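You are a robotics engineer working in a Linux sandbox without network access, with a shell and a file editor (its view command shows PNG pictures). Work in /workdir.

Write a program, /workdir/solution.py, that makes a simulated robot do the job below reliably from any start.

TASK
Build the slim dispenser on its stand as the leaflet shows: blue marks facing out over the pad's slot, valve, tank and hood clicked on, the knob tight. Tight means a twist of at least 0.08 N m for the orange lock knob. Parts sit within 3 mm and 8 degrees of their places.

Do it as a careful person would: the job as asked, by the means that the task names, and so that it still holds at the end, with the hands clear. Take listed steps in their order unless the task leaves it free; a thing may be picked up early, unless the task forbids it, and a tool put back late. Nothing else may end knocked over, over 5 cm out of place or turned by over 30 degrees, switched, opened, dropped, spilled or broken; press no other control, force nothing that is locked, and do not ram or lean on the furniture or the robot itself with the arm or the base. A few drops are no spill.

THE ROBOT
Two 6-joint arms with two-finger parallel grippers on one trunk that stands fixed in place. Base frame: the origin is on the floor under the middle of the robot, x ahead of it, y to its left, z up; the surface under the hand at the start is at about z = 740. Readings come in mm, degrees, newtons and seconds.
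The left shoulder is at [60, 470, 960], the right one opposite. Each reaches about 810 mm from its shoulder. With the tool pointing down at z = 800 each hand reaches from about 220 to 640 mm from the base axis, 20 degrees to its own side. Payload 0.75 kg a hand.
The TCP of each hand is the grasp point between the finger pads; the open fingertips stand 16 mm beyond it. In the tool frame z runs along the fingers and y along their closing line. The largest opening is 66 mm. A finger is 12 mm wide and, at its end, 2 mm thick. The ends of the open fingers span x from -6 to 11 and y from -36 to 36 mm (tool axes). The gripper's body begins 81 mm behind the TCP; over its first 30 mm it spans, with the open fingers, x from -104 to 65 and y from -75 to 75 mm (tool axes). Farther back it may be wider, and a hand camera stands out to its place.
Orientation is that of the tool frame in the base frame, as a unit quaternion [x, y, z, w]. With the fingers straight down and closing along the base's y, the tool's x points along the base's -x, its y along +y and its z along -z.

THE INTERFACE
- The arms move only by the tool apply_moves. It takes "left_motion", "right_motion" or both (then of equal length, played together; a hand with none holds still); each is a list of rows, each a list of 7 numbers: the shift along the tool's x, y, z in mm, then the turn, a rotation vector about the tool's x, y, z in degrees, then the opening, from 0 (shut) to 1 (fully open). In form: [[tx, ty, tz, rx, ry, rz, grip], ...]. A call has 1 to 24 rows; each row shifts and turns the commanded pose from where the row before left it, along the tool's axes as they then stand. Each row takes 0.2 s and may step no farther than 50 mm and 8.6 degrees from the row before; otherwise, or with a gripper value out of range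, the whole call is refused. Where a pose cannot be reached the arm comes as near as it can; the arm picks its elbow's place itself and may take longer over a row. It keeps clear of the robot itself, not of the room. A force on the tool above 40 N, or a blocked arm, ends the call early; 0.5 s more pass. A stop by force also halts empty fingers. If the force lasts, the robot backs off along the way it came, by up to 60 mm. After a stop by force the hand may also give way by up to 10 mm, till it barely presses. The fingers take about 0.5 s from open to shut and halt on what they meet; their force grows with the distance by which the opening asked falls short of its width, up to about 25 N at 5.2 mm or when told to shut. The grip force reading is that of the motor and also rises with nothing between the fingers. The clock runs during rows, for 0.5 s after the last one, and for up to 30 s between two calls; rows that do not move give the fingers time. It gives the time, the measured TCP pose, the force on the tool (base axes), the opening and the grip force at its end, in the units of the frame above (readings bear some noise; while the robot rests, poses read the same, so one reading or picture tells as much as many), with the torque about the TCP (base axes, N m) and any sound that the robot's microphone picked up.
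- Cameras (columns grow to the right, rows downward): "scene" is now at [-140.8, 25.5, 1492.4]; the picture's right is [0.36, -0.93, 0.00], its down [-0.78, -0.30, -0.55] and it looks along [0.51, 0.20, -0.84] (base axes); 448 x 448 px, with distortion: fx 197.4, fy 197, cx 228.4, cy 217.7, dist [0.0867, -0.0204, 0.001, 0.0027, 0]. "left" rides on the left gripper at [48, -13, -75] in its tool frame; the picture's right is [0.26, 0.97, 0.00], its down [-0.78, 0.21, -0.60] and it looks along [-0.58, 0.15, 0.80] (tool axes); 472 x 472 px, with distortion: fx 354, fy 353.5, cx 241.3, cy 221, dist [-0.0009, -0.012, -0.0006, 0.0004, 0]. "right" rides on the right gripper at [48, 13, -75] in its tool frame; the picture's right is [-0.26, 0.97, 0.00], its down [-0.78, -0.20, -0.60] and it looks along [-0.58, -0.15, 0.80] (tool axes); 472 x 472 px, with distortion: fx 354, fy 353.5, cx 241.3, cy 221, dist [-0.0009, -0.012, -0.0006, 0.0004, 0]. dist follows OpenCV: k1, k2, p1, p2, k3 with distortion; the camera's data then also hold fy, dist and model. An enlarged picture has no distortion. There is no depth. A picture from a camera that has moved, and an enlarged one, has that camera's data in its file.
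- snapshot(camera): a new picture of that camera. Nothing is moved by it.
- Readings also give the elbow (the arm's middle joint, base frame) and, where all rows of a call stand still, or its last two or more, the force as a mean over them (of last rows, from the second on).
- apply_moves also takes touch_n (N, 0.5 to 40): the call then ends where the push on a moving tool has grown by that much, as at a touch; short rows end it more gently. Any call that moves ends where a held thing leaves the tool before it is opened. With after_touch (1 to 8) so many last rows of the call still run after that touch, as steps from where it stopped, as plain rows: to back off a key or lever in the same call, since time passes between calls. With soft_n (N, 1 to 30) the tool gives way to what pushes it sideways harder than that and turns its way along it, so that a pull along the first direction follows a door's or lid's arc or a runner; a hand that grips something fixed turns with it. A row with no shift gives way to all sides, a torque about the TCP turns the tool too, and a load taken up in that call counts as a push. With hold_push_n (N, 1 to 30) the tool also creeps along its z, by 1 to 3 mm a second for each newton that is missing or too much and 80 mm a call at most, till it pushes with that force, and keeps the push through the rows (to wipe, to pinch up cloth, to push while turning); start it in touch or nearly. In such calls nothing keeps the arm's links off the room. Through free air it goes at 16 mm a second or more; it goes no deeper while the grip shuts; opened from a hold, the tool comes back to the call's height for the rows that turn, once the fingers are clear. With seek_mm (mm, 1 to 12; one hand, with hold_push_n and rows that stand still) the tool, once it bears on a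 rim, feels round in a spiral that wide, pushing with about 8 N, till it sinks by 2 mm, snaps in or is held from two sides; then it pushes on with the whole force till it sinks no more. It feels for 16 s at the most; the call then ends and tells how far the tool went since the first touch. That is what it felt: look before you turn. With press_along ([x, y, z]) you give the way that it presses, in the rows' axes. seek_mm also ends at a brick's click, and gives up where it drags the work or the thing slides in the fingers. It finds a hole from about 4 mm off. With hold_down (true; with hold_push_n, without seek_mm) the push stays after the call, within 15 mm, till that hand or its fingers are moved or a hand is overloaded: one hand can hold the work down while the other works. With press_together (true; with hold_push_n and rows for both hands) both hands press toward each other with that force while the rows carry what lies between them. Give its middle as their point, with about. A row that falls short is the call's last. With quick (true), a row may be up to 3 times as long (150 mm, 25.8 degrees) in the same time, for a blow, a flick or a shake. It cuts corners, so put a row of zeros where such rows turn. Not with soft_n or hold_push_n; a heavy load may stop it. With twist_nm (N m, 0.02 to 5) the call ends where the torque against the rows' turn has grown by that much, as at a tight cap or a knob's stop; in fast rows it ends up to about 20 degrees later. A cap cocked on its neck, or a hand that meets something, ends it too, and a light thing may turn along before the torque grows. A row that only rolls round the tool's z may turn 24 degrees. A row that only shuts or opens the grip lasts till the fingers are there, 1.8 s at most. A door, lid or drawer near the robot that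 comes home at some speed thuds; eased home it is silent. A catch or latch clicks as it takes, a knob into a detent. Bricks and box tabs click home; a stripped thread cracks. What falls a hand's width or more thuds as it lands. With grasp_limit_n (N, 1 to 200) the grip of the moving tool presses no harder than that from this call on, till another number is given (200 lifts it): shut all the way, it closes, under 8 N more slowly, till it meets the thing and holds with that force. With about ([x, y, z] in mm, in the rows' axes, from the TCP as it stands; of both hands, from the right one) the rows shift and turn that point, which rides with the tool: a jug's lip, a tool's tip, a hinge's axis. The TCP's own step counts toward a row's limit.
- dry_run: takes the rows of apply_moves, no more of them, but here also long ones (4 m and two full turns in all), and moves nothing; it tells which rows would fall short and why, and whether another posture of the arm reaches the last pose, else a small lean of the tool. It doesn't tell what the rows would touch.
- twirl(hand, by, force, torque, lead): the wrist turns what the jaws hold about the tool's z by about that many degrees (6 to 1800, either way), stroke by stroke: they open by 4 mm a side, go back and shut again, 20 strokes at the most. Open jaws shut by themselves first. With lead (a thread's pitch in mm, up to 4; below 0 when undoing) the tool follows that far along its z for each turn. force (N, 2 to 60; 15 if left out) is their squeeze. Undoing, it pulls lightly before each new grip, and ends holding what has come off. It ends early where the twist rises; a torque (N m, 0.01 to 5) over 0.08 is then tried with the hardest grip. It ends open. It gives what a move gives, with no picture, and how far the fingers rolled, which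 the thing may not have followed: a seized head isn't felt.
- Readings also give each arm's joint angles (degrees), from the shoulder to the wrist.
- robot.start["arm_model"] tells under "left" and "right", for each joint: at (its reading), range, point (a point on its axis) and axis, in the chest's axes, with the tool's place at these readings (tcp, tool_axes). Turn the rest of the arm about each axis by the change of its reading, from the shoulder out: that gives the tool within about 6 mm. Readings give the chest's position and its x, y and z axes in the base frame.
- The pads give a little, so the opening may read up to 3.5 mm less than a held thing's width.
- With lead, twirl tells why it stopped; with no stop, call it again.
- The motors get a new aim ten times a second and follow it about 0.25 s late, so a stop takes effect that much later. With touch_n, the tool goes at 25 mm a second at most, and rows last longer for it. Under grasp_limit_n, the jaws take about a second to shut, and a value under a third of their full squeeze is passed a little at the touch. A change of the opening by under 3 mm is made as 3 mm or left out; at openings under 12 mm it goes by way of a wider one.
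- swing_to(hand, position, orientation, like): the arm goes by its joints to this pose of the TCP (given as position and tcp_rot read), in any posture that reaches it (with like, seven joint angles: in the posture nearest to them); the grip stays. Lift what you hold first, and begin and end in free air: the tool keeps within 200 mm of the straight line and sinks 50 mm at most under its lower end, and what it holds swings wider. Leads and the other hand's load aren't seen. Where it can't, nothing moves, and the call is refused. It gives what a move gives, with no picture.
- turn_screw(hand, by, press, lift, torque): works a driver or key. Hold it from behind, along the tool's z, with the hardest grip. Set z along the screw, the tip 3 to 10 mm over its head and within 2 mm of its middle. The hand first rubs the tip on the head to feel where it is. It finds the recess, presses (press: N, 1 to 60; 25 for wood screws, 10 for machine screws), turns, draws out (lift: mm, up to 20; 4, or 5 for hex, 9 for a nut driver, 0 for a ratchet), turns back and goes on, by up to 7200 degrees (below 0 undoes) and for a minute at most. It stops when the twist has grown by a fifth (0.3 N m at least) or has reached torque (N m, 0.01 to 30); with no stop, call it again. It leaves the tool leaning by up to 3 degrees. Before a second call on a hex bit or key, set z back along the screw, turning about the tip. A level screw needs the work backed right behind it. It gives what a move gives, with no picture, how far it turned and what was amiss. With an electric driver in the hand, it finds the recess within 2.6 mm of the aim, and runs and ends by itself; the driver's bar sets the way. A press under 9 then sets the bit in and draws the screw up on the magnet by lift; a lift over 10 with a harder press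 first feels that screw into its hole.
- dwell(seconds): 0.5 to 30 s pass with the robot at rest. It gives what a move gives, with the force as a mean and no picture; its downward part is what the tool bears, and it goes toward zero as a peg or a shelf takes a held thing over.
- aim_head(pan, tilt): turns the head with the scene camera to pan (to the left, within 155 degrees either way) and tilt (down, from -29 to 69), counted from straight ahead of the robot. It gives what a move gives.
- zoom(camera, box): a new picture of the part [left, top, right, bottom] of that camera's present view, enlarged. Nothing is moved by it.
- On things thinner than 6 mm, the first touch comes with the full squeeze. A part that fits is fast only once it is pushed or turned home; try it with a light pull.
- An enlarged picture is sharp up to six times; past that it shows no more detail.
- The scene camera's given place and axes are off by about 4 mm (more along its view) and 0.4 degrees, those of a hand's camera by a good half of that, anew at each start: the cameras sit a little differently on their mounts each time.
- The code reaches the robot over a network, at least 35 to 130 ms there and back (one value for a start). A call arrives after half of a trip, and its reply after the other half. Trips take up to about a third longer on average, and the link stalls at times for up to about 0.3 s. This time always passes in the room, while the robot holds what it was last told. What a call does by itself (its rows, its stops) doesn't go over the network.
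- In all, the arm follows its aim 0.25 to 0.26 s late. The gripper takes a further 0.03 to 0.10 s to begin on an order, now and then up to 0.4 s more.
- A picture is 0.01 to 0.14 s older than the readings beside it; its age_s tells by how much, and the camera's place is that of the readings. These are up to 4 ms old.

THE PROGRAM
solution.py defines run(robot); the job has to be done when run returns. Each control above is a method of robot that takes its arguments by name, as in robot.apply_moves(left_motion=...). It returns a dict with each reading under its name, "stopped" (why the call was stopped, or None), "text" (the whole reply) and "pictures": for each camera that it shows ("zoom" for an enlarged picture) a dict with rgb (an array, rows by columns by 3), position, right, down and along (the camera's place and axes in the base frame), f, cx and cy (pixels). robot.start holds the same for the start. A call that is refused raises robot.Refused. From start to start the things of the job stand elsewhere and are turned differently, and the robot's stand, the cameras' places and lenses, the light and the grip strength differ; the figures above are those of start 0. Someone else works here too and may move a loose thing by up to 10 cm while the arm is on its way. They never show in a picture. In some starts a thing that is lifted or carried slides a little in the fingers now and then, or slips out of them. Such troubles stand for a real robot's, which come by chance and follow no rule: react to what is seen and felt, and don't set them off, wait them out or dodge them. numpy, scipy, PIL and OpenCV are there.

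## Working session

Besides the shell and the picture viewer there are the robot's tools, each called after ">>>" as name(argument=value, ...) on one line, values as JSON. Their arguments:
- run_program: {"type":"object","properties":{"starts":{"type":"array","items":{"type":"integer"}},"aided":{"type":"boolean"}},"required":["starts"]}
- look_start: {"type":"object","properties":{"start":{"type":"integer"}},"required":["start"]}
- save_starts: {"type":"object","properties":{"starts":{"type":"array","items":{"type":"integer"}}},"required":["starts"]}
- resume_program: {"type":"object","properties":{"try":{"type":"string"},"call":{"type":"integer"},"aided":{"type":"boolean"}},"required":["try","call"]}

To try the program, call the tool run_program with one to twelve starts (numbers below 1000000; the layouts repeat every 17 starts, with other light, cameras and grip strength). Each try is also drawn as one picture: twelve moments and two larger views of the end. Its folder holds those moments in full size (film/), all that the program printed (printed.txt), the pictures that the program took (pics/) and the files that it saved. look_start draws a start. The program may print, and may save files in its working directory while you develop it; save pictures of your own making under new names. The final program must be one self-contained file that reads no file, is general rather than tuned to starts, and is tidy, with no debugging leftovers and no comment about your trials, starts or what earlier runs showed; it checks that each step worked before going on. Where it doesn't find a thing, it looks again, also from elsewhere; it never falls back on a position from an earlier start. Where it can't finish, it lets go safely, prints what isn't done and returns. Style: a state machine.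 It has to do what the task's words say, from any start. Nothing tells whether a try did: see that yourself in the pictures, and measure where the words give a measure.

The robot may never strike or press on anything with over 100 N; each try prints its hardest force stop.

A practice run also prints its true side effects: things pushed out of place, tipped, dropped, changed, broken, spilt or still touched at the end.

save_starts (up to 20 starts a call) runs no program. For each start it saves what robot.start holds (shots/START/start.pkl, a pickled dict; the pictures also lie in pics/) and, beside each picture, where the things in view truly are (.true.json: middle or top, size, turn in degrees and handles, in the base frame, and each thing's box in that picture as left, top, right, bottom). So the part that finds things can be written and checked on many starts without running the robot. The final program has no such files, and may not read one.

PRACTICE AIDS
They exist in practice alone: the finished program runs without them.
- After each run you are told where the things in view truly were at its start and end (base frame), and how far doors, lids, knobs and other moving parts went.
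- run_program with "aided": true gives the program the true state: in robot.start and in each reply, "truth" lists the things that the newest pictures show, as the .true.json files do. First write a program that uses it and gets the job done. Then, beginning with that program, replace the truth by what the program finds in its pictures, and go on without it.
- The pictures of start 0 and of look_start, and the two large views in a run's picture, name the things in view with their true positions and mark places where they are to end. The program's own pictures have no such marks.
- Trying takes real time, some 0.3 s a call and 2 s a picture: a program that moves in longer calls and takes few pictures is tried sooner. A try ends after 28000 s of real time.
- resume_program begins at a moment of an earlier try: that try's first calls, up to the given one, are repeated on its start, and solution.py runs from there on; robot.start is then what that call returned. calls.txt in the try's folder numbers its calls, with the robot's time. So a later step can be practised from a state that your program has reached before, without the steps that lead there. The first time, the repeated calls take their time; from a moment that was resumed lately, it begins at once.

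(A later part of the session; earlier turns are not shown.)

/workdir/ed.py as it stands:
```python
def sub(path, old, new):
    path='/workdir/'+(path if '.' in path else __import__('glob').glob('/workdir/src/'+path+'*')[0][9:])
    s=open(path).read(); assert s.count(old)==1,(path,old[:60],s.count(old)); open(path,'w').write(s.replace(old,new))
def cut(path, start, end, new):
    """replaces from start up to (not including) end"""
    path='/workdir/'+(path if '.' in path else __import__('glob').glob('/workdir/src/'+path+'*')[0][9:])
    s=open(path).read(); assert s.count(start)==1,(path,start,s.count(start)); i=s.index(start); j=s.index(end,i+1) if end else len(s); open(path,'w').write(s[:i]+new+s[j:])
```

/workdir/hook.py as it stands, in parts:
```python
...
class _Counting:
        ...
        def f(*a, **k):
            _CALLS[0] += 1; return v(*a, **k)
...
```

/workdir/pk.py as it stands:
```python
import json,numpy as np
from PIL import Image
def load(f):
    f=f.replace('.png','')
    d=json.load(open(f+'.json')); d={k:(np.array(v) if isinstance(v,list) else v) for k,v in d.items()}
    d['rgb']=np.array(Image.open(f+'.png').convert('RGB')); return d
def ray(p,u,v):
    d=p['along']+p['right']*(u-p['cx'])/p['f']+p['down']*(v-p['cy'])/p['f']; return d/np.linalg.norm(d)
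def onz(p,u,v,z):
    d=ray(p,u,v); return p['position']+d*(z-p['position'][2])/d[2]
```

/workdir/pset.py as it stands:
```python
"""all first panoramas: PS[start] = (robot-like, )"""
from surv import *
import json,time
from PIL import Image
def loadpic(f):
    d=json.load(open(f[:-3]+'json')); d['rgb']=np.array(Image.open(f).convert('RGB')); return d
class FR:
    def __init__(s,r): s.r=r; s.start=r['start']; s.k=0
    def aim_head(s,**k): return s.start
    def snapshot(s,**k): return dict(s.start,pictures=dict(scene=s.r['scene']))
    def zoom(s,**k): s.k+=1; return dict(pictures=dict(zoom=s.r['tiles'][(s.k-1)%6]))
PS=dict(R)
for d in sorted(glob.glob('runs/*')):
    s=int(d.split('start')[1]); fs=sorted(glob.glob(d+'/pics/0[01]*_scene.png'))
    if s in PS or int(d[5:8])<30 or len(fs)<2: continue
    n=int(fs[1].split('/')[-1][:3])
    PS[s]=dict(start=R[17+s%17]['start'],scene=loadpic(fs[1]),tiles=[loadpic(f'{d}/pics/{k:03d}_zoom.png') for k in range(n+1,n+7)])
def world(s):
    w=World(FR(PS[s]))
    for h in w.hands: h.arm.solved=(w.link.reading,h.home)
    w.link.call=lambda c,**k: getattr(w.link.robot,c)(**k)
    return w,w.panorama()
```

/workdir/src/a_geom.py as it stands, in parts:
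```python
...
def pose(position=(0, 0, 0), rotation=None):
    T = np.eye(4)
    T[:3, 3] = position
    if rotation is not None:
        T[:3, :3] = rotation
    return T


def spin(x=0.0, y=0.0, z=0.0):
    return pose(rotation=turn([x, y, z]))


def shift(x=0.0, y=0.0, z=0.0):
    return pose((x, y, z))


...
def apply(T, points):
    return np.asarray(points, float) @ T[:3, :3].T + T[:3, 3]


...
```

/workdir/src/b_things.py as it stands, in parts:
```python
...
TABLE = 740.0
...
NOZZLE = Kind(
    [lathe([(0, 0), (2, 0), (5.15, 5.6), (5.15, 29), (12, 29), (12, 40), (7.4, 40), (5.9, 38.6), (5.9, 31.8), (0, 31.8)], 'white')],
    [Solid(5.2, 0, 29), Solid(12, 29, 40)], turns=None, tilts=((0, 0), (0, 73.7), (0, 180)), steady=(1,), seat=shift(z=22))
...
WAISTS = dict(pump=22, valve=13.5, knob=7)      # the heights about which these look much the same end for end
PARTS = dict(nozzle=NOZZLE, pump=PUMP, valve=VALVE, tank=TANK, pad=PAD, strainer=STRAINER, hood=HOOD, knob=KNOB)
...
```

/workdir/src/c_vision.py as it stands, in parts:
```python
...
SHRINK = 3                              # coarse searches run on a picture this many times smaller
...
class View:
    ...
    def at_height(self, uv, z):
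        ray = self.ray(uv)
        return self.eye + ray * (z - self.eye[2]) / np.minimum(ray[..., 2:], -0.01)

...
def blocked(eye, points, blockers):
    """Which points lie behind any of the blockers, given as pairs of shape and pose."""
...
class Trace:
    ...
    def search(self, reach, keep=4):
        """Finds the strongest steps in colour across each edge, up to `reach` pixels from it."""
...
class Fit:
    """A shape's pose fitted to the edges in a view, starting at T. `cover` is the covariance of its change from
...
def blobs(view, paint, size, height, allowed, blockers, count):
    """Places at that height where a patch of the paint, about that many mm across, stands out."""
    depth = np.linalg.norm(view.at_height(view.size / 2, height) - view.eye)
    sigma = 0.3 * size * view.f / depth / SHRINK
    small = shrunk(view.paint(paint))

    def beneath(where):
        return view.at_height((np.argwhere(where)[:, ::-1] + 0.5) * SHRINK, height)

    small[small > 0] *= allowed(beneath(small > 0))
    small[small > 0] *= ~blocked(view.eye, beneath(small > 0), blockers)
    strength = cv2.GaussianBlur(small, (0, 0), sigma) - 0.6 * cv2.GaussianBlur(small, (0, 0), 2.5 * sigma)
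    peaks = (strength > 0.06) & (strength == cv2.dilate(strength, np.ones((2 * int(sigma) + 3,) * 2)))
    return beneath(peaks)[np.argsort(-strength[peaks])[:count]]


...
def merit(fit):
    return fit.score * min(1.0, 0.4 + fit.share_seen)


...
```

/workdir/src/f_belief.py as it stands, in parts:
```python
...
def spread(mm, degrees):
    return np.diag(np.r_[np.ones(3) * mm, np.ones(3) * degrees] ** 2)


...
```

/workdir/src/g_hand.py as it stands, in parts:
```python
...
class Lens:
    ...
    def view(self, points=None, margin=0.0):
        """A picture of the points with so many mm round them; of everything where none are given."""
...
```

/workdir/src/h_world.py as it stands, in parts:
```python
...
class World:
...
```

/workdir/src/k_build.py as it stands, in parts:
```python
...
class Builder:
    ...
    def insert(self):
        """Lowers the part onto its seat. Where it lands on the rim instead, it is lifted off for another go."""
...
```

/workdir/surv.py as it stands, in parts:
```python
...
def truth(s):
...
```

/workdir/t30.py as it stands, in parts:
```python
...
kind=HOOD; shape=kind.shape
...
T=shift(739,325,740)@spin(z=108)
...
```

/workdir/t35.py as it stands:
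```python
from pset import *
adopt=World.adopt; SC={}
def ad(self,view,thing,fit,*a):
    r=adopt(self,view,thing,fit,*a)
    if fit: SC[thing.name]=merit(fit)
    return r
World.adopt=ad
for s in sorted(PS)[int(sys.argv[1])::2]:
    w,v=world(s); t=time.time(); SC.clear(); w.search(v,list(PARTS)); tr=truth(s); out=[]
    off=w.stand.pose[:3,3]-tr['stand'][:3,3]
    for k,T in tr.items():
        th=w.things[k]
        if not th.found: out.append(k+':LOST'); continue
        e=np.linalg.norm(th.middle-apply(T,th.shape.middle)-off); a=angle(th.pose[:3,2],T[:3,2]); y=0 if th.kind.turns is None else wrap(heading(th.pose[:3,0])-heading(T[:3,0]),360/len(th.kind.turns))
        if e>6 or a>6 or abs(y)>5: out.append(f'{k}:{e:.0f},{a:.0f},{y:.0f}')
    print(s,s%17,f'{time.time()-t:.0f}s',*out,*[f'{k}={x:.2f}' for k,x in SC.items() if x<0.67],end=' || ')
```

```bash
cd /workdir; cat src/a_geom.py src/b_things.py
```

```text
from functools import lru_cache
from itertools import groupby, product, takewhile

import cv2
import numpy as np
from scipy.spatial.transform import Rotation

# --------------------------------------------------------------------------- poses

UP = np.array([0.0, 0.0, 1.0])


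def unit(v):
    v = np.asarray(v, float)
    return v / max(np.linalg.norm(v), 1e-12)


def turn(vector):
    """Rotation matrix of a rotation vector in degrees."""
    return cv2.Rodrigues(np.radians(np.asarray(vector, float)))[0]


def turns_about(axis, degrees):
    """Rotation matrices about one axis for an array of angles."""
    K, a = np.cross(np.eye(3), axis), np.radians(degrees)[..., None, None]
    return np.eye(3) + np.sin(a) * K + (1 - np.cos(a)) * (K @ K)


def turn_of(matrix):
    """Rotation vector in degrees of a rotation matrix or pose."""
    return Rotation.from_matrix(matrix[:3, :3]).as_rotvec(degrees=True)


def pose(position=(0, 0, 0), rotation=None):
    T = np.eye(4)
    T[:3, 3] = position
    if rotation is not None:
        T[:3, :3] = rotation
    return T


def spin(x=0.0, y=0.0, z=0.0):
    return pose(rotation=turn([x, y, z]))


def shift(x=0.0, y=0.0, z=0.0):
    return pose((x, y, z))


def inv(T):
    return pose(-T[:3, :3].T @ T[:3, 3], T[:3, :3].T)


def apply(T, points):
    return np.asarray(points, float) @ T[:3, :3].T + T[:3, 3]


def angle(a, b):
    return np.degrees(np.arccos(np.clip(unit(a) @ unit(b), -1, 1)))


def align(a, b):
    """Shortest rotation that takes direction a to direction b."""
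    axis = np.cross(unit(a), unit(b))
    if np.linalg.norm(axis) < 1e-9:
        axis = np.cross(a, (0.31, 0.87, 0.38))
    return turn(unit(axis) * angle(a, b))


def turned_about(T, point, rotation):
    return pose(point) @ pose(rotation=rotation) @ pose(-np.asarray(point)) @ T


def heading(v):
    return np.degrees(np.arctan2(v[..., 1], v[..., 0]))


def wrap(degrees, period=360.0):
    return (degrees + period / 2) % period - period / 2


def blend(A, B, share):
    return pose(A[:3, 3] + share * (B[:3, 3] - A[:3, 3]), A[:3, :3] @ turn(share * turn_of(inv(A) @ B)))


def gap(A, B):
    """Distance in mm and in degrees between two poses."""
    return np.linalg.norm(A[:3, 3] - B[:3, 3]), np.linalg.norm(turn_of(inv(A) @ B))


# --------------------------------------------------------------------------- shapes

def lathe(profile, paint, at=(0, 0), sides=32):
    """Skin of revolution; the profile of (radius, z) runs up the outside and inward over the top."""
    a = np.arange(sides) * 2 * np.pi / sides
    rings = [np.c_[at[0] + max(r, 0.01) * np.cos(a), at[1] + max(r, 0.01) * np.sin(a), np.full(sides, z)]
             for r, z in profile]
    return np.array(rings), paint


def prism(profile, paint, at=(0, 0)):
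    """Skin of rectangles; the profile holds (half length in x, half length in y, z)."""
    corners = np.array([[1, 1], [-1, 1], [-1, -1], [1, -1]])
    rings = [np.c_[corners * np.maximum([hx, hy], 0.01) + at, np.full(4, z)] for hx, hy, z in profile]
    return np.array(rings), paint


def block(hx, hy, z0, z1, paint, at=(0, 0)):
    return prism([(0, 0, z0), (hx, hy, z0), (hx, hy, z1), (0, 0, z1)], paint, at)


def pillow(hx, hy, z0, z1, r, paint):
    """A block with its edges rounded to the radius r."""
    arc = np.radians(np.linspace(0, 90, 6))
    a = (arc + np.radians([[0], [90], [180], [270]])).ravel()
    core = np.repeat([[1, 1], [-1, 1], [-1, -1], [1, -1]], len(arc), axis=0) * (hx - r, hy - r)
    levels = [(np.sin(b), z0 + r - r * np.cos(b)) for b in arc] + [(np.cos(b), z1 - r + r * np.sin(b)) for b in arc]
    rings = [np.c_[core + max(r * out, 0.01) * np.c_[np.cos(a), np.sin(a)], np.full(len(a), z)] for out, z in levels]
    return np.array([rings[0] * (0.001, 0.001, 1), *rings, rings[-1] * (0.001, 0.001, 1)]), paint


def moved(skin, T):
    return apply(T, skin[0]), skin[1]


class Shape:
    """Quad mesh with its creases. The rim of an open skin counts as a crease, so a flat skin is a printed mark,
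    which covers the creases beneath it."""

    def __init__(self, skins):
        quads, paints, printed, ends, sides, rims = [], [], [], [], [], []
        for rings, paint in skins:
            k, n = rings.shape[:2]
            ahead = np.roll(rings, -1, axis=1)
            face = len(paints) + np.arange((k - 1) * n).reshape(k - 1, n)
            quads.append(np.stack([rings[:-1], ahead[:-1], ahead[1:], rings[1:]], 2).reshape(-1, 4, 3))
            paints += [paint] * face.size
            printed += [k == 2 and np.ptp(rings[1], axis=0).max() < 0.1] * face.size
            ends += [np.stack([rings, ahead], 2).reshape(-1, 2, 3), np.stack([rings[:-1], rings[1:]], 2).reshape(-1, 2, 3)]
            sides += [np.stack([np.r_[face[:1], face], np.r_[face, face[-1:]]], 2).reshape(-1, 2),
                      np.stack([np.roll(face, 1, axis=1), face], 2).reshape(-1, 2)]
            rims += [np.repeat(np.isin(np.arange(k), (0, k - 1)), n), np.zeros(face.size, bool)]
        self.quads, self.paints, self.printed = np.concatenate(quads), np.array(paints), np.array(printed)
        normals = np.cross(self.quads[:, 2] - self.quads[:, 0], self.quads[:, 3] - self.quads[:, 1])
        self.areas = np.linalg.norm(normals, axis=1) / 2
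        self.normals = normals / np.maximum(2 * self.areas, 1e-12)[:, None]
        self.middles = self.quads.mean(1)
        self.ends, self.sides = np.concatenate(ends), np.concatenate(sides)
        bend = np.einsum('ij,ij->i', self.normals[self.sides[:, 0]], self.normals[self.sides[:, 1]])
        self.crease = (bend < 0.93) | np.concatenate(rims)
        self.usable = np.linalg.norm(self.ends[:, 1] - self.ends[:, 0], axis=1) > 0.1
        self.points = self.quads.reshape(-1, 3)
        self.low, self.high = self.points.min(0), self.points.max(0)
        self.middle = (self.low + self.high) / 2
        self.radius = np.linalg.norm(self.points - self.middle, axis=1).max()

    def facing(self, eye):
        return np.einsum('ij,ij->i', self.normals, eye - self.middles) > 0

    def hides(self, eye, points, slack=0.6):
        """Which points lie behind this shape as seen from the eye (all in the shape's frame)."""
        front = self.facing(eye) & (self.areas > 0.01)
        q, normals = self.quads[front] - eye, self.normals[front]
        rays = points - eye
        length = np.linalg.norm(rays, axis=1)
        rays = (rays / length[:, None]).astype(np.float32)
        inside = np.ones((len(points), len(q)), bool)
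        for i in range(4):
            inside &= rays @ np.cross(q[:, i], q[:, (i + 1) % 4]).astype(np.float32).T <= 1e-4
        row, col = np.nonzero(inside)
        slope = np.minimum(np.einsum('ij,ij->i', rays[row], normals[col]), -1e-6)
        depth = np.einsum('ij,ij->i', q[col, 0], normals[col]) / slope
        hidden, slack = np.zeros(len(points), bool), np.where(self.printed[front][col], 0.02, slack)
        hidden[row[(depth > 0) & (depth < length[row] - np.minimum(slack / np.sqrt(-slope), 5 * slack))]] = True
        return hidden

    def edge_samples(self, eye, spacing):
        """Edge numbers and shares along them for the creases and outlines that face the eye."""
        front = self.facing(eye)[self.sides]
        outline = front[:, 0] != front[:, 1]
        edges = np.nonzero(self.usable & (outline | (self.crease & front.any(1))))[0]
        a, b = self.ends[edges, 0] - eye, self.ends[edges, 1] - eye
        seen = np.linalg.norm(np.cross(a, b), axis=1) / np.linalg.norm(a + b, axis=1) * 2
        marks = np.r_[0, np.cumsum(seen)]
        along = np.arange(spacing / 2, marks[-1], spacing)
        index = np.searchsorted(marks, along) - 1
        return edges[index], (along - marks[index]) / seen[index]

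    def on_edges(self, edges, shares):
        a, b = self.ends[edges, 0], self.ends[edges, 1]
        return a + shares[:, None] * (b - a), (b - a) / np.linalg.norm(b - a, axis=1)[:, None]

    def face_samples(self, eye, count):
        """Points spread over the faces that the eye sees, with their paints."""
        rays = eye - self.middles
        weight = self.areas * np.maximum(np.einsum('ij,ij->i', self.normals, rays), 0)
        marks = np.cumsum(weight)
        k = np.arange(count)
        face = np.searchsorted(marks, (k + 0.5) / count * marks[-1])
        s, t = (0.1 + 0.8 * (k * 0.7549 % 1))[:, None], (0.1 + 0.8 * (k * 0.5698 % 1))[:, None]
        q = self.quads[face]
        points = (1 - t) * ((1 - s) * q[:, 0] + s * q[:, 1]) + t * ((1 - s) * q[:, 3] + s * q[:, 2])
        keep = ~self.hides(eye, points, 0.02)
        return points[keep], self.paints[face[keep]]


class Solid:
    """A box or an upright cylinder that the hands have to keep clear of."""

    def __init__(self, half, z0, z1, at=(0, 0), placed=np.eye(4)):
        self.round = np.isscalar(half)
        self.half = np.r_[np.ones(2) * half, (z1 - z0) / 2]
        self.placed = placed @ shift(at[0], at[1], (z0 + z1) / 2)
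        self.radius = np.linalg.norm(self.half)

    def distance(self, T, points):
        """Signed distances from the points to this solid of a thing at the pose T."""
        T = T @ self.placed
        local = np.abs((points - T[:3, 3]) @ T[:3, :3])
        if self.round:
            local = np.c_[np.hypot(local[:, 0], local[:, 1]), local[:, 2]]
        over = local - self.half[self.round:]
        return np.linalg.norm(np.maximum(over, 0), axis=1) + np.minimum(over.max(1), 0)

    def surface(self, spacing):
        axes = [np.linspace(-h, h, int(2 * h / spacing) + 2) for h in self.half]
        grid = np.stack(np.meshgrid(*axes), -1).reshape(-1, 3)
        grid = grid[(np.abs(grid) > self.half - 1e-6).any(1)]
        if self.round:
            grid[:, :2] *= np.minimum(self.half[0] / np.maximum(np.hypot(grid[:, 0], grid[:, 1]), 1e-6), 1)[:, None]
        return apply(self.placed, grid)


# --------------------------------------------------------------------------- the things of the job

TABLE = 740.0


class Kind:
    """What a thing looks like and the room it takes. `turns` lists the turns about z that leave it the same
    (None: all of them) and `tilts` the ways it can come to lie: the first `usual` ones are the likeliest, and it may
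    be put down in those that `steady` numbers. `seat` is its place in the stand's frame."""

    def __init__(self, skins, solids, turns=(0,), tilts=((0, 0),), usual=1, steady=(), main=None, seat=np.eye(4)):
        self.skins, self.shape, self.solids, self.turns, self.seat = skins, Shape(skins), solids, turns, seat
        self.usual, self.main = usual, main or skins[0][1]
        self.rests = [self.resting(tilt) for tilt in tilts]
        self.steady = [self.rests[i] for i in steady]
        self.surface = np.concatenate([solid.surface(8.0) for solid in solids])

    def resting(self, tilt):
        """Its pose over the point beneath its middle, when it lies on a level top with that tilt."""
        T = spin(*tilt)
        return shift(*-apply(T, self.shape.middle)[:2], -apply(T, self.shape.points)[:, 2].min()) @ T


def dot(radius, z, paint, at=(0, 0)):
    return lathe([(radius, z + 0.05), (0, z + 0.05)], paint, at, 16)


def on_front(skin, x, z):
    """Moves a flat mark onto the face that looks along -x."""
    return moved(skin, shift(x - 0.05, 0, z) @ spin(y=-90))


STAND = Kind(
    [prism([(55, 50, 0), (55, 50, 3.8), (0, 0, 3.8)], 'steel', (5, 0)),
     prism([(10.3, 21.6, 3.8), (10.3, 21.6, 30)], 'steel', (22.5, 0)),
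     block(40.4, 28, 30, 36, 'dark', (-7.6, 0)),
     prism([(29.7, 24.75, 36), (29.7, 24.75, 42), (27.7, 22.75, 45), (26.55, 21.6, 45), (26.55, 21.6, 36)], 'dark'),
     lathe([(12, 36), (12, 50), (7.5, 50), (6, 48.4), (6, 30)], 'dark'),
     prism([(6.5, 21.6, 36), (6.5, 21.6, 52), (5, 20.1, 52), (3.4, 19.4, 40.8), (3.4, 19.4, 36)], 'dark', (-41.6, 0))]
    + [dot(4, 3.8, 'steel', (5 + x, y)) for x in (-45, 45) for y in (-40, 40)],
    [Solid((55, 50), 0, 4, (5, 0)), Solid((11, 22), 4, 30, (22.5, 0)), Solid((40.5, 28), 30, 36, (-7.5, 0)),
     Solid((30, 25), 36, 45), Solid(12, 36, 50), Solid((6.5, 21.6), 36, 52, (-41.6, 0))], main='dark')

RACK = Kind(
    [block(25, 75, 0, 34, 'brown'), dot(3.8, 34.3, 'steel', (18, -68)), dot(3.8, 34.3, 'steel', (-18, 68))]
    + [dot(6.2, 34, 'dark', (0, y)) for y in (-50, 0, 50)],
    [Solid((25, 75), 0, 34)], turns=(0, 180))

HOLDER = Kind(
    [block(20, 35, 0, 4, 'brown'), block(11.5, 27, 4, 20.6, 'brown')],
    [Solid((20, 35), 0, 4), Solid((11.5, 27), 0, 21)], turns=(0, 180))

PANEL = shift(-21.5, 0, 134.5) @ spin(y=-60)
LEAFLET = Kind(
    [moved(prism([(150, 210, 0), (0, 0, 0)], 'white'), PANEL)],
    [Solid((151, 210), -5, 0, placed=PANEL), Solid((97, 210), 0, 4)])

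NOZZLE = Kind(
    [lathe([(0, 0), (2, 0), (5.15, 5.6), (5.15, 29), (12, 29), (12, 40), (7.4, 40), (5.9, 38.6), (5.9, 31.8), (0, 31.8)], 'white')],
    [Solid(5.2, 0, 29), Solid(12, 29, 40)], turns=None, tilts=((0, 0), (0, 73.7), (0, 180)), steady=(1,), seat=shift(z=22))

PUMP = Kind(
    [lathe([(0, 0), (3.6, 0), (5.15, 2), (5.15, 8), (14.1, 8), (14.1, 24), (13.5, 24), (13.5, 36), (7.4, 36), (5.9, 34.6),
            (5.9, 27.5), (0, 27.5)], 'blue')],
    [Solid(5.2, 0, 8), Solid(14, 8, 36)], turns=None, tilts=((0, 0), (0, 90), (0, 180)), steady=(1,), seat=shift(z=54))

VALVE = Kind(
    [lathe([(0, 0), (3.6, 0), (5.15, 2), (5.15, 8), (11, 8), (11, 18), (10, 19), (0, 19)], 'red'), dot(3.9, 19, 'dark')],
    [Solid(5.2, 0, 8), Solid(11, 8, 19)], turns=None, tilts=((0, 0), (0, 47), (0, 90), (0, 180)), steady=(1,), seat=shift(z=82.3))

TANK = Kind(
    [prism([(33, 28, 66), (33, 28, 142), (29.5, 24.4, 142), (29.5, 24.4, 148), (0, 0, 148)], 'white'),
     prism([(0, 0, 63), (29.9, 24.9, 63), (29.9, 24.9, 0), (33, 28, 0), (33, 28, 66)], 'dark'),
     lathe([(21.1, 148), (21.1, 152.1), (17.9, 152.1), (16.5, 150.7), (16.5, 148.1)], 'white'),
     on_front(prism([(71, 15.5, 0), (0, 0, 0)], 'blue'), -33, 71)],
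    [Solid((33, 28), 63, 142), Solid((29.5, 24.5), 142, 148), Solid(21, 148, 152)]
    + [Solid((1.5, 28), 0, 63, (x, 0)) for x in (-31.5, 31.5)] + [Solid((33, 1.5), 0, 63, (0, y)) for y in (-26.5, 26.5)],
    tilts=((90, 0), (-90, 0), (0, 0), (0, 90), (0, -90), (0, 180)), usual=2, steady=(0, 1, 2), seat=shift(z=36))

PAD = Kind(
    [pillow(6.9, 23, 17, 63, 3.1, 'grey'), block(2.8, 18.5, 0, 17, 'grey'), on_front(dot(12.1, 0, 'blue'), -6.9, 46.3)],
    [Solid((7, 23), 17, 63), Solid((3, 18.5), 0, 17)], tilts=((0, 90), (0, -90), (90, 0), (-90, 0), (0, 180)), steady=(0, 1), seat=shift(-41.6, 0, 36))

STRAINER = Kind(
    [lathe([(0, 0), (13, 0), (15.1, 2), (15.1, 26.2), (20.3, 26.2), (20.3, 37), (12.9, 37), (12.9, 3), (0, 3)], 'yellow')],
    [Solid(15.1, 0, 26), Solid(20.4, 26, 37)], turns=None, tilts=((0, 0), (0, 78), (0, 180)), steady=(0, 1), seat=shift(z=160.6))

HOOD = Kind(
    [prism([(0, 0, 21), (30, 25, 21), (30, 25, 0), (32.95, 27.9, 0), (32.95, 27.9, 24), (0, 0, 24)], 'dark'),
     lathe([(3.05, 24), (3.05, 32.7), (2, 34), (0, 34)], 'steel', sides=16)],
    [Solid((33, 28), 0, 24), Solid(3, 24, 34)], turns=(0, 180), tilts=((0, 0), (159, 0), (0, 162), (90, 0), (0, 90)), steady=(0, 4), seat=shift(z=178))

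KNOB = Kind(
    [lathe([(0, 11), (3.4, 11), (3.4, 1.7), (5.1, 0), (13.3, 0), (13.3, 12.4), (11.8, 14), (0, 14)], 'orange')],
    [Solid(13.3, 0, 14)], turns=None, tilts=((0, 0), (0, 90), (0, 180)), steady=(0, 1), seat=shift(z=203))

MARKS = dict(                           # points on the blue marks, which look along -x
    tank=np.array([(-33, y, z) for y in (-13, 13) for z in range(10, 140, 15)]),
    pad=np.array([(-7, y, 46 + z) for y in (-6, 0, 6) for z in (-6, 0, 6)]))
WAISTS = dict(pump=22, valve=13.5, knob=7)      # the heights about which these look much the same end for end
PARTS = dict(nozzle=NOZZLE, pump=PUMP, valve=VALVE, tank=TANK, pad=PAD, strainer=STRAINER, hood=HOOD, knob=KNOB)
FIXTURES = dict(stand=STAND, rack=RACK, holder=HOLDER, leaflet=LEAFLET)
STORED = dict(rack=dict(pump=shift(0, 0, 26), valve=shift(0, -50, 26)), holder=dict(pad=shift(z=4)))

NEIGHBOUR = Kind(                       # the next work place along the bench, in the stand's frame
    [moved(LEAFLET.skins[0], shift(219, 650)), block(20, 20, 0, 66, 'blue', (-20, 480)), block(70, 60, 0, 135, 'steel', (10, 650))],
    [Solid((151, 230), -60, 5, placed=shift(219, 650) @ PANEL), Solid(22, 0, 66, (-20, 480)), Solid((110, 65), 0, 140, (-10, 650))])


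def loaded(fixture):
    """A fixture together with the parts that it holds at first."""
    skins = [moved(skin, T) for name, T in STORED[fixture].items() for skin in PARTS[name].skins]
    return Kind(FIXTURES[fixture].skins + skins, FIXTURES[fixture].solids)

# --------------------------------------------------------------------------- the gripper

WIDEST = 66.0
TIP = np.array([2.9, 0.0, 16.3])        # between the fingertips, in the tool's frame
BODY = [Solid((32, 75), -125, -81), Solid((52, 26), -160, -81, (-52, 0)), Solid((33, 28), -125, -70, (33, 0)),
        Solid((36, 40), -230, -125)]


def finger_ring(width, back):
    """Corners of one finger's cross-section, so many mm behind its tip."""
    inner, outer = width / 2 - 0.08 + 0.102 * min(back, 62), width / 2 + 1.7 + 0.441 * min(back, 55)
    low, high = -2.1 - 0.36 * min(back, 75), 7.9 + 0.197 * back if back <= 55 else 30
    return [(x, y, TIP[2] - back) for x, y in ((high, outer), (low, outer), (low, inner), (high, inner))]


@lru_cache(16)
def finger_shape(width):
    """Both fingers with their cut-outs; only the edges near the tips are fit for measuring."""
    rings = np.array([finger_ring(width, back) for back in (90, 64, 55, 42, 0, 0)])
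    rings[-1] += 0.999 * (rings[-1].mean(0) - rings[-1])
    notch = np.array([(x, width / 2 - 0.13 + 0.102 * back, TIP[2] - back) for x, back in ((5.6, 37.7), (1.75, 17.7), (-5.4, 37.7))])
    notch = np.array([notch, notch + 0.999 * (notch.mean(0) - notch)])
    shape = Shape([(skin, 'dark') for one in (rings, notch) for skin in (one, (one * (1, -1, 1))[:, ::-1])])
    shape.usable &= shape.ends[:, :, 2].max(1) > -10
    return shape


@lru_cache(16)
def gripper_points(width):
    """Points all over the gripper, with the room that each of them needs."""
    rings = np.array([finger_ring(width, back) for back in (0, 4, 9, 15, 22, 30, 38, 46, 55, 64, 76)])
    finger = np.r_[rings, (rings + np.roll(rings, 1, axis=1)) / 2].reshape(-1, 3)
    points = np.concatenate([finger, finger * (1, -1, 1)] + [solid.surface(18.0) for solid in BODY])
    return points, np.minimum(0.5 + 0.1 * (TIP[2] - points[:, 2]), 9.0)


def leaning(tip, azimuth, lean):
    """Tool pose with the fingertips at a point; it leans from straight down toward the azimuth, camera underneath."""
    return pose(tip, turn([0, 0, azimuth]) @ turn([0, -lean, 0]) @ np.diag([-1.0, 1.0, -1.0])) @ pose(-TIP)


def backed(T, mm):
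    return T @ shift(z=-mm)


def raised(T, mm):
    return shift(z=mm) @ T
```

```bash
cd /workdir; head -30 surv.py; cat off.py; cat mk.sh; head -20 dev.py
```

```text
from dev import *
def mosaic(tiles):
    f=np.mean([t['f'] for t in tiles]); lo=np.min([-np.array([t['cx'],t['cy']])/t['f'] for t in tiles],0)*f; hi=np.max([(447-np.array([t['cx'],t['cy']]))/t['f'] for t in tiles],0)*f
    size=tuple((hi-lo).astype(int)); out=np.zeros((size[1],size[0],3),np.uint8)
    for t in tiles:
        s=f/t['f']; M=np.array([[s,0,-s*t['cx']-lo[0]],[0,s,-s*t['cy']-lo[1]]])
        cv2.warpAffine(t['rgb'],M,size,out,cv2.INTER_LINEAR,cv2.BORDER_TRANSPARENT)
    return {**tiles[0],'rgb':out,'f':f,'cx':-lo[0],'cy':-lo[1]}
R={int(r.split('start')[1]):recs(r) for r in glob.glob('runs/00[89]*')+glob.glob('runs/010*')}
if __name__=='__main__':
    sheet([cv2.resize(mosaic(R[s]['tiles'])['rgb'],None,fx=.5,fy=.5,interpolation=cv2.INTER_AREA) for s in (17,18,20,22,24,27,28,32,33)])
NAMES={'white nozzle':'nozzle','blue pump':'pump','grey push pad':'pad','yellow strainer':'strainer','red valve':'valve','dispenser tank body':'tank','tank hood':'hood','orange lock knob':'knob'}
KINDS={**PARTS,**FIXTURES}
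LF={0:(639,90,-90),1:(695,61,-88),2:(695,38,-90),3:(720,-10,-83),4:(639,90,-90),5:(700,9,-95),6:(639,90,-90),7:(657,170,-92),8:(628,104,-88),9:(654,-47,-88),10:(621,-13,-90),11:(689,-60,-90),12:(695,79,-89),13:(689,-60,-90),14:(689,40,-90),15:(668,-1,-86),16:(659,33,-98)}
def truth(s):
    out={}
    for t in R[17+s%17]['truth']:
        k=NAMES.get(t['name'])
        if not k: continue
        x,y,z=t['centre']; K=PARTS[k]
        if k=='tank': T=pose((x,y,740))@spin(z=t['yaw']+90)@K.rests[0]; T=T if T[1,0]*np.cos(np.radians(t['yaw']))-T[0,0]*np.sin(np.radians(t['yaw']))<0 else pose((x,y,740))@spin(z=t['yaw']-90)@K.rests[1]
        elif k=='nozzle' and z<755: T=pose((x,y,740))@spin(z=-150)@K.rests[1]
        else: T=pose((x,y,{'pump':766,'valve':766,'pad':744}.get(k,740)))@spin(z=t['yaw']+90)
        out[k]=T
    P=out['pad'][:3,3]*(1,1,0)+(0,0,740)
    out['holder']=pose(P); out['stand']=pose(P+(-15,145,0)); out['rack']=pose(P+(-110,-45,0))
    x,y,yaw=LF[s%17]; out['leaflet']=pose((x,y,740))@spin(z=yaw+90)
    return out
"""offline access to checkpoints: b = ck('037_start4', call)"""
import os,glob,sys
_src=''.join(open(f).read() for f in sorted(glob.glob('/workdir/src/*.py')))+open('/workdir/hook.py').read().replace("open('log.txt', 'w')","sys.stdout")
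exec(compile(_src,'all','exec'))
class _R:
    Refused=RuntimeError
def ck(run, call):
    name=sorted(glob.glob(f'/workdir/runs/{run}*/ck/{call:04d}_*'),key=os.path.getmtime)[-1]
    r=_R(); r.start=_pk.load(open(name.replace('/ck/','/ck/r'),'rb')) if os.path.exists(name.replace('/ck/','/ck/r')) else None
    d=dict(_shared(),robot=r,refusal=r.Refused,reading=None)
    class U(_pk.Unpickler):
        def persistent_load(self,k): return d[k]
    b=U(open(name,'rb')).load(); _B[0]=b; b.link.reading=r.start
    for h in b.world.hands: h.arm.solved=(b.link.reading, h.home) if r.start is None else (None,None)
    return b
import json
def pic(run,n):
    f=glob.glob(f'/workdir/runs/{run}*/pics/{n:03d}_*.png')[0]; d=json.load(open(f[:-3]+'json'))
    d['rgb']=np.array(_Image.open(f).convert('RGB')); return d
def pano(b,run,n): return View(joined([pic(run,k) for k in range(n,n+6)]),b.world.head.frame)
_Image.Image.save0=_Image.Image.save
#!/bin/bash
# mk.sh [extra files]: builds solution.py with the development hook
cat src/*.py hook.py "$@" > solution.py && python -m py_compile solution.py
"""development helpers: loads all src files into one namespace"""
import glob,json,pickle,sys,os
import numpy as np
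from PIL import Image
for _f in sorted(glob.glob('/workdir/src/*.py')): exec(compile(open(_f).read(),_f,'exec'))
from pk import load
def draw(view,items,scale=1.5,rot=True,gain=1.0,crop=None):
    im=np.clip(255*(view.rgb/255.)**(1/gain),0,255).astype(np.uint8)
    im=cv2.resize(im,None,fx=scale,fy=scale,interpolation=cv2.INTER_CUBIC)
    for k,(shape,T) in enumerate(items):
        t=Trace(view,shape,T,[it for j,it in enumerate(items) if j!=k],4.0)
        for u,v in (t.uv+0.5)*scale-0.5:
            cv2.circle(im,(int(u*16),int(v*16)),10,[(0,255,0),(255,0,255),(0,255,255),(255,255,0)][k%4],-1,cv2.LINE_AA,4)
    return im[::-1,::-1] if rot else im
def sheet(ims,out='/tmp/a.png',cols=3):
    w=max(i.shape[1] for i in ims);h=max(i.shape[0] for i in ims)
    W=np.zeros((h*((len(ims)+cols-1)//cols),w*min(cols,len(ims)),3),np.uint8)
    for k,i in enumerate(ims): W[(k//cols)*h:(k//cols)*h+i.shape[0],(k%cols)*w:(k%cols)*w+i.shape[1]]=i
    Image.fromarray(W).save(out)
def bundle(make,par,free,obs,reaches=(8,5,3,2,2),verbose=True,prior=3.0):
```

```bash
cd /workdir; cat > t40.py <<'E'
from pset import *
ce=World.check_ends
def c2(self,view,thing,blockers,fit):
    other = Fit(view, thing.shape, fit.pose @ shift(z=2 * WAISTS[thing.name]) @ spin(x=180), spread(1.5, 3.0), blockers=blockers)
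    print('ends',thing.name,round(fit.likeness,2),round(other.likeness,2))
    return ce(self,view,thing,blockers,fit)
World.check_ends=c2
h0=hunt
def h2(view,kind,rests,*a):
    r=h0(view,kind,rests,*a)
    if kind is NOZZLE: print([(round(merit(f),2),round(f.edges,2),f.pose[2,2].round(1),apply(f.pose,kind.shape.middle).round().tolist()) for f in r[:4]])
    return r
import dev; dev.hunt=h2
for s in map(int,sys.argv[1:]):
    w,v=world(s); w.search(v,list(PARTS)); print(s,truth(s)['nozzle'][:3,3], w.things['nozzle'].pose[:3,2:].T.round(1))
E
python t40.py 17 3
```

```text
ends pump 0.73 0.62
ends valve 0.83 0.62
[(0.34, 0.34, np.float64(1.0), [444.0, 53.0, 760.0]), (np.float32(0.3), 0.33, np.float64(1.0), [364.0, 127.0, 760.0]), (0.23, 0.23, np.float64(1.0), [548.0, 10.0, 760.0]), (0.22, 0.22, np.float64(1.0), [548.0, -76.0, 760.0])]
[(0.61, 0.61, np.float64(-1.0), [543.0, 64.0, 760.0]), (0.53, 0.53, np.float64(0.3), [457.0, 121.0, 749.0]), (0.48, 0.48, np.float64(0.3), [389.0, 121.0, 749.0]), (0.4, 0.4, np.float64(0.3), [451.0, 56.0, 749.0])]
ends knob 0.79 0.7
17 [514.  60. 740.] [[ -0.   -0.   -1. ]
 [543.4  64.2 780. ]]
ends pump 0.7 0.58
ends valve 0.8 0.68
[(0.28, 0.28, np.float64(1.0), [584.0, 266.0, 760.0]), (np.float64(0.21), 0.22, np.float64(1.0), [614.0, 185.0, 760.0]), (0.19, 0.19, np.float64(1.0), [632.0, -90.0, 760.0]), (np.float64(0.18), 0.21, np.float64(1.0), [633.0, 79.0, 760.0])]
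[(np.float32(0.61), 0.64, np.float64(-1.0), [616.0, -217.0, 760.0]), (0.53, 0.53, np.float64(0.3), [620.0, -223.0, 749.0]), (np.float64(0.49), 0.66, np.float64(0.3), [608.0, 177.0, 749.0]), (0.46, 0.46, np.float64(0.3), [480.0, 25.0, 749.0])]
ends knob 0.78 0.67
3 [ 583. -214.  740.] [[   0.    -0.    -1. ]
 [ 615.6 -216.6  780. ]]
```

```bash
cd /workdir; cat > /tmp/e.py <<'E'
import sys; sys.path.insert(0,'/workdir')
from ed import *
sub('c','''    def beneath(where):
        return view.at_height((np.argwhere(where)[:, ::-1] + 0.5) * SHRINK, height)
''','''    def beneath(where, z=height):
        return view.at_height((np.argwhere(where)[:, ::-1] + 0.5) * SHRINK, z)
''')
sub('c','~blocked(view.eye, beneath(small > 0), blockers)','~blocked(view.eye, beneath(small > 0, TABLE - 3), blockers)')
E
python /tmp/e.py; python t40.py 17 3; (python t35.py 0 > /tmp/o0.txt &  python t35.py 1 > /tmp/o1.txt; wait); cat /tmp/o0.txt; echo; cat /tmp/o1.txt
```

```text
ends pump 0.73 0.62
ends valve 0.83 0.62
[(0.77, 0.77, np.float64(1.0), [519.0, 62.0, 760.0])]
ends knob 0.79 0.7
17 [514.  60. 740.] [[  0.   -0.    1. ]
 [518.6  62.2 740. ]]
ends pump 0.7 0.58
ends valve 0.8 0.68
[(0.75, 0.75, np.float64(1.0), [588.0, -208.0, 760.0])]
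ends knob 0.78 0.67
3 [ 583. -214.  740.] [[   0.     0.     1. ]
 [ 588.1 -208.4  740. ]]
0 0 18s tank:1,0,-180 || 2 2 16s || 4 4 21s || 6 6 14s || 8 8 13s stand=0.62 || 10 10 14s nozzle:1,14,0 tank:0,0,-180 || 18 1 8s || 20 3 9s leaflet:92,0,0 || 22 5 9s || 24 7 8s stand=0.63 || 26 9 10s || 28 11 9s || 30 13 14s || 32 15 13s || 38 4 15s || 45 11 10s || 47 13 8s || 49 15 8s stand=0.65 || 51 0 9s || 53 2 11s || 55 4 8s || 57 6 9s || 59 8 12s knob:10,77,0 stand=0.66 strainer=0.64 knob=0.62 || 61 10 11s nozzle:1,14,0 tank:0,0,180 || 63 12 8s || 65 14 10s || 67 16 7s || 
1 1 16s || 3 3 14s leaflet:94,0,0 stand=0.62 || 5 5 15s stand=0.63 || 7 7 17s stand=0.63 || 9 9 14s knob=0.63 || 17 0 14s || 19 2 12s || 21 4 13s || 23 6 9s || 25 8 10s stand=0.62 || 27 10 9s nozzle:1,15,0 tank:1,0,180 || 29 12 8s tank:2,0,-180 || 31 14 9s stand=0.66 || 33 16 8s stand=0.65 || 44 10 16s nozzle:1,14,0 tank:0,0,180 || 46 12 9s tank:1,0,180 || 48 14 9s || 50 16 10s stand=0.66 || 52 1 9s || 54 3 9s leaflet:91,0,0 || 56 5 10s || 58 7 8s stand=0.60 || 60 9 10s || 62 11 10s || 64 13 8s || 66 15 10s || 68 0 9s || 
```

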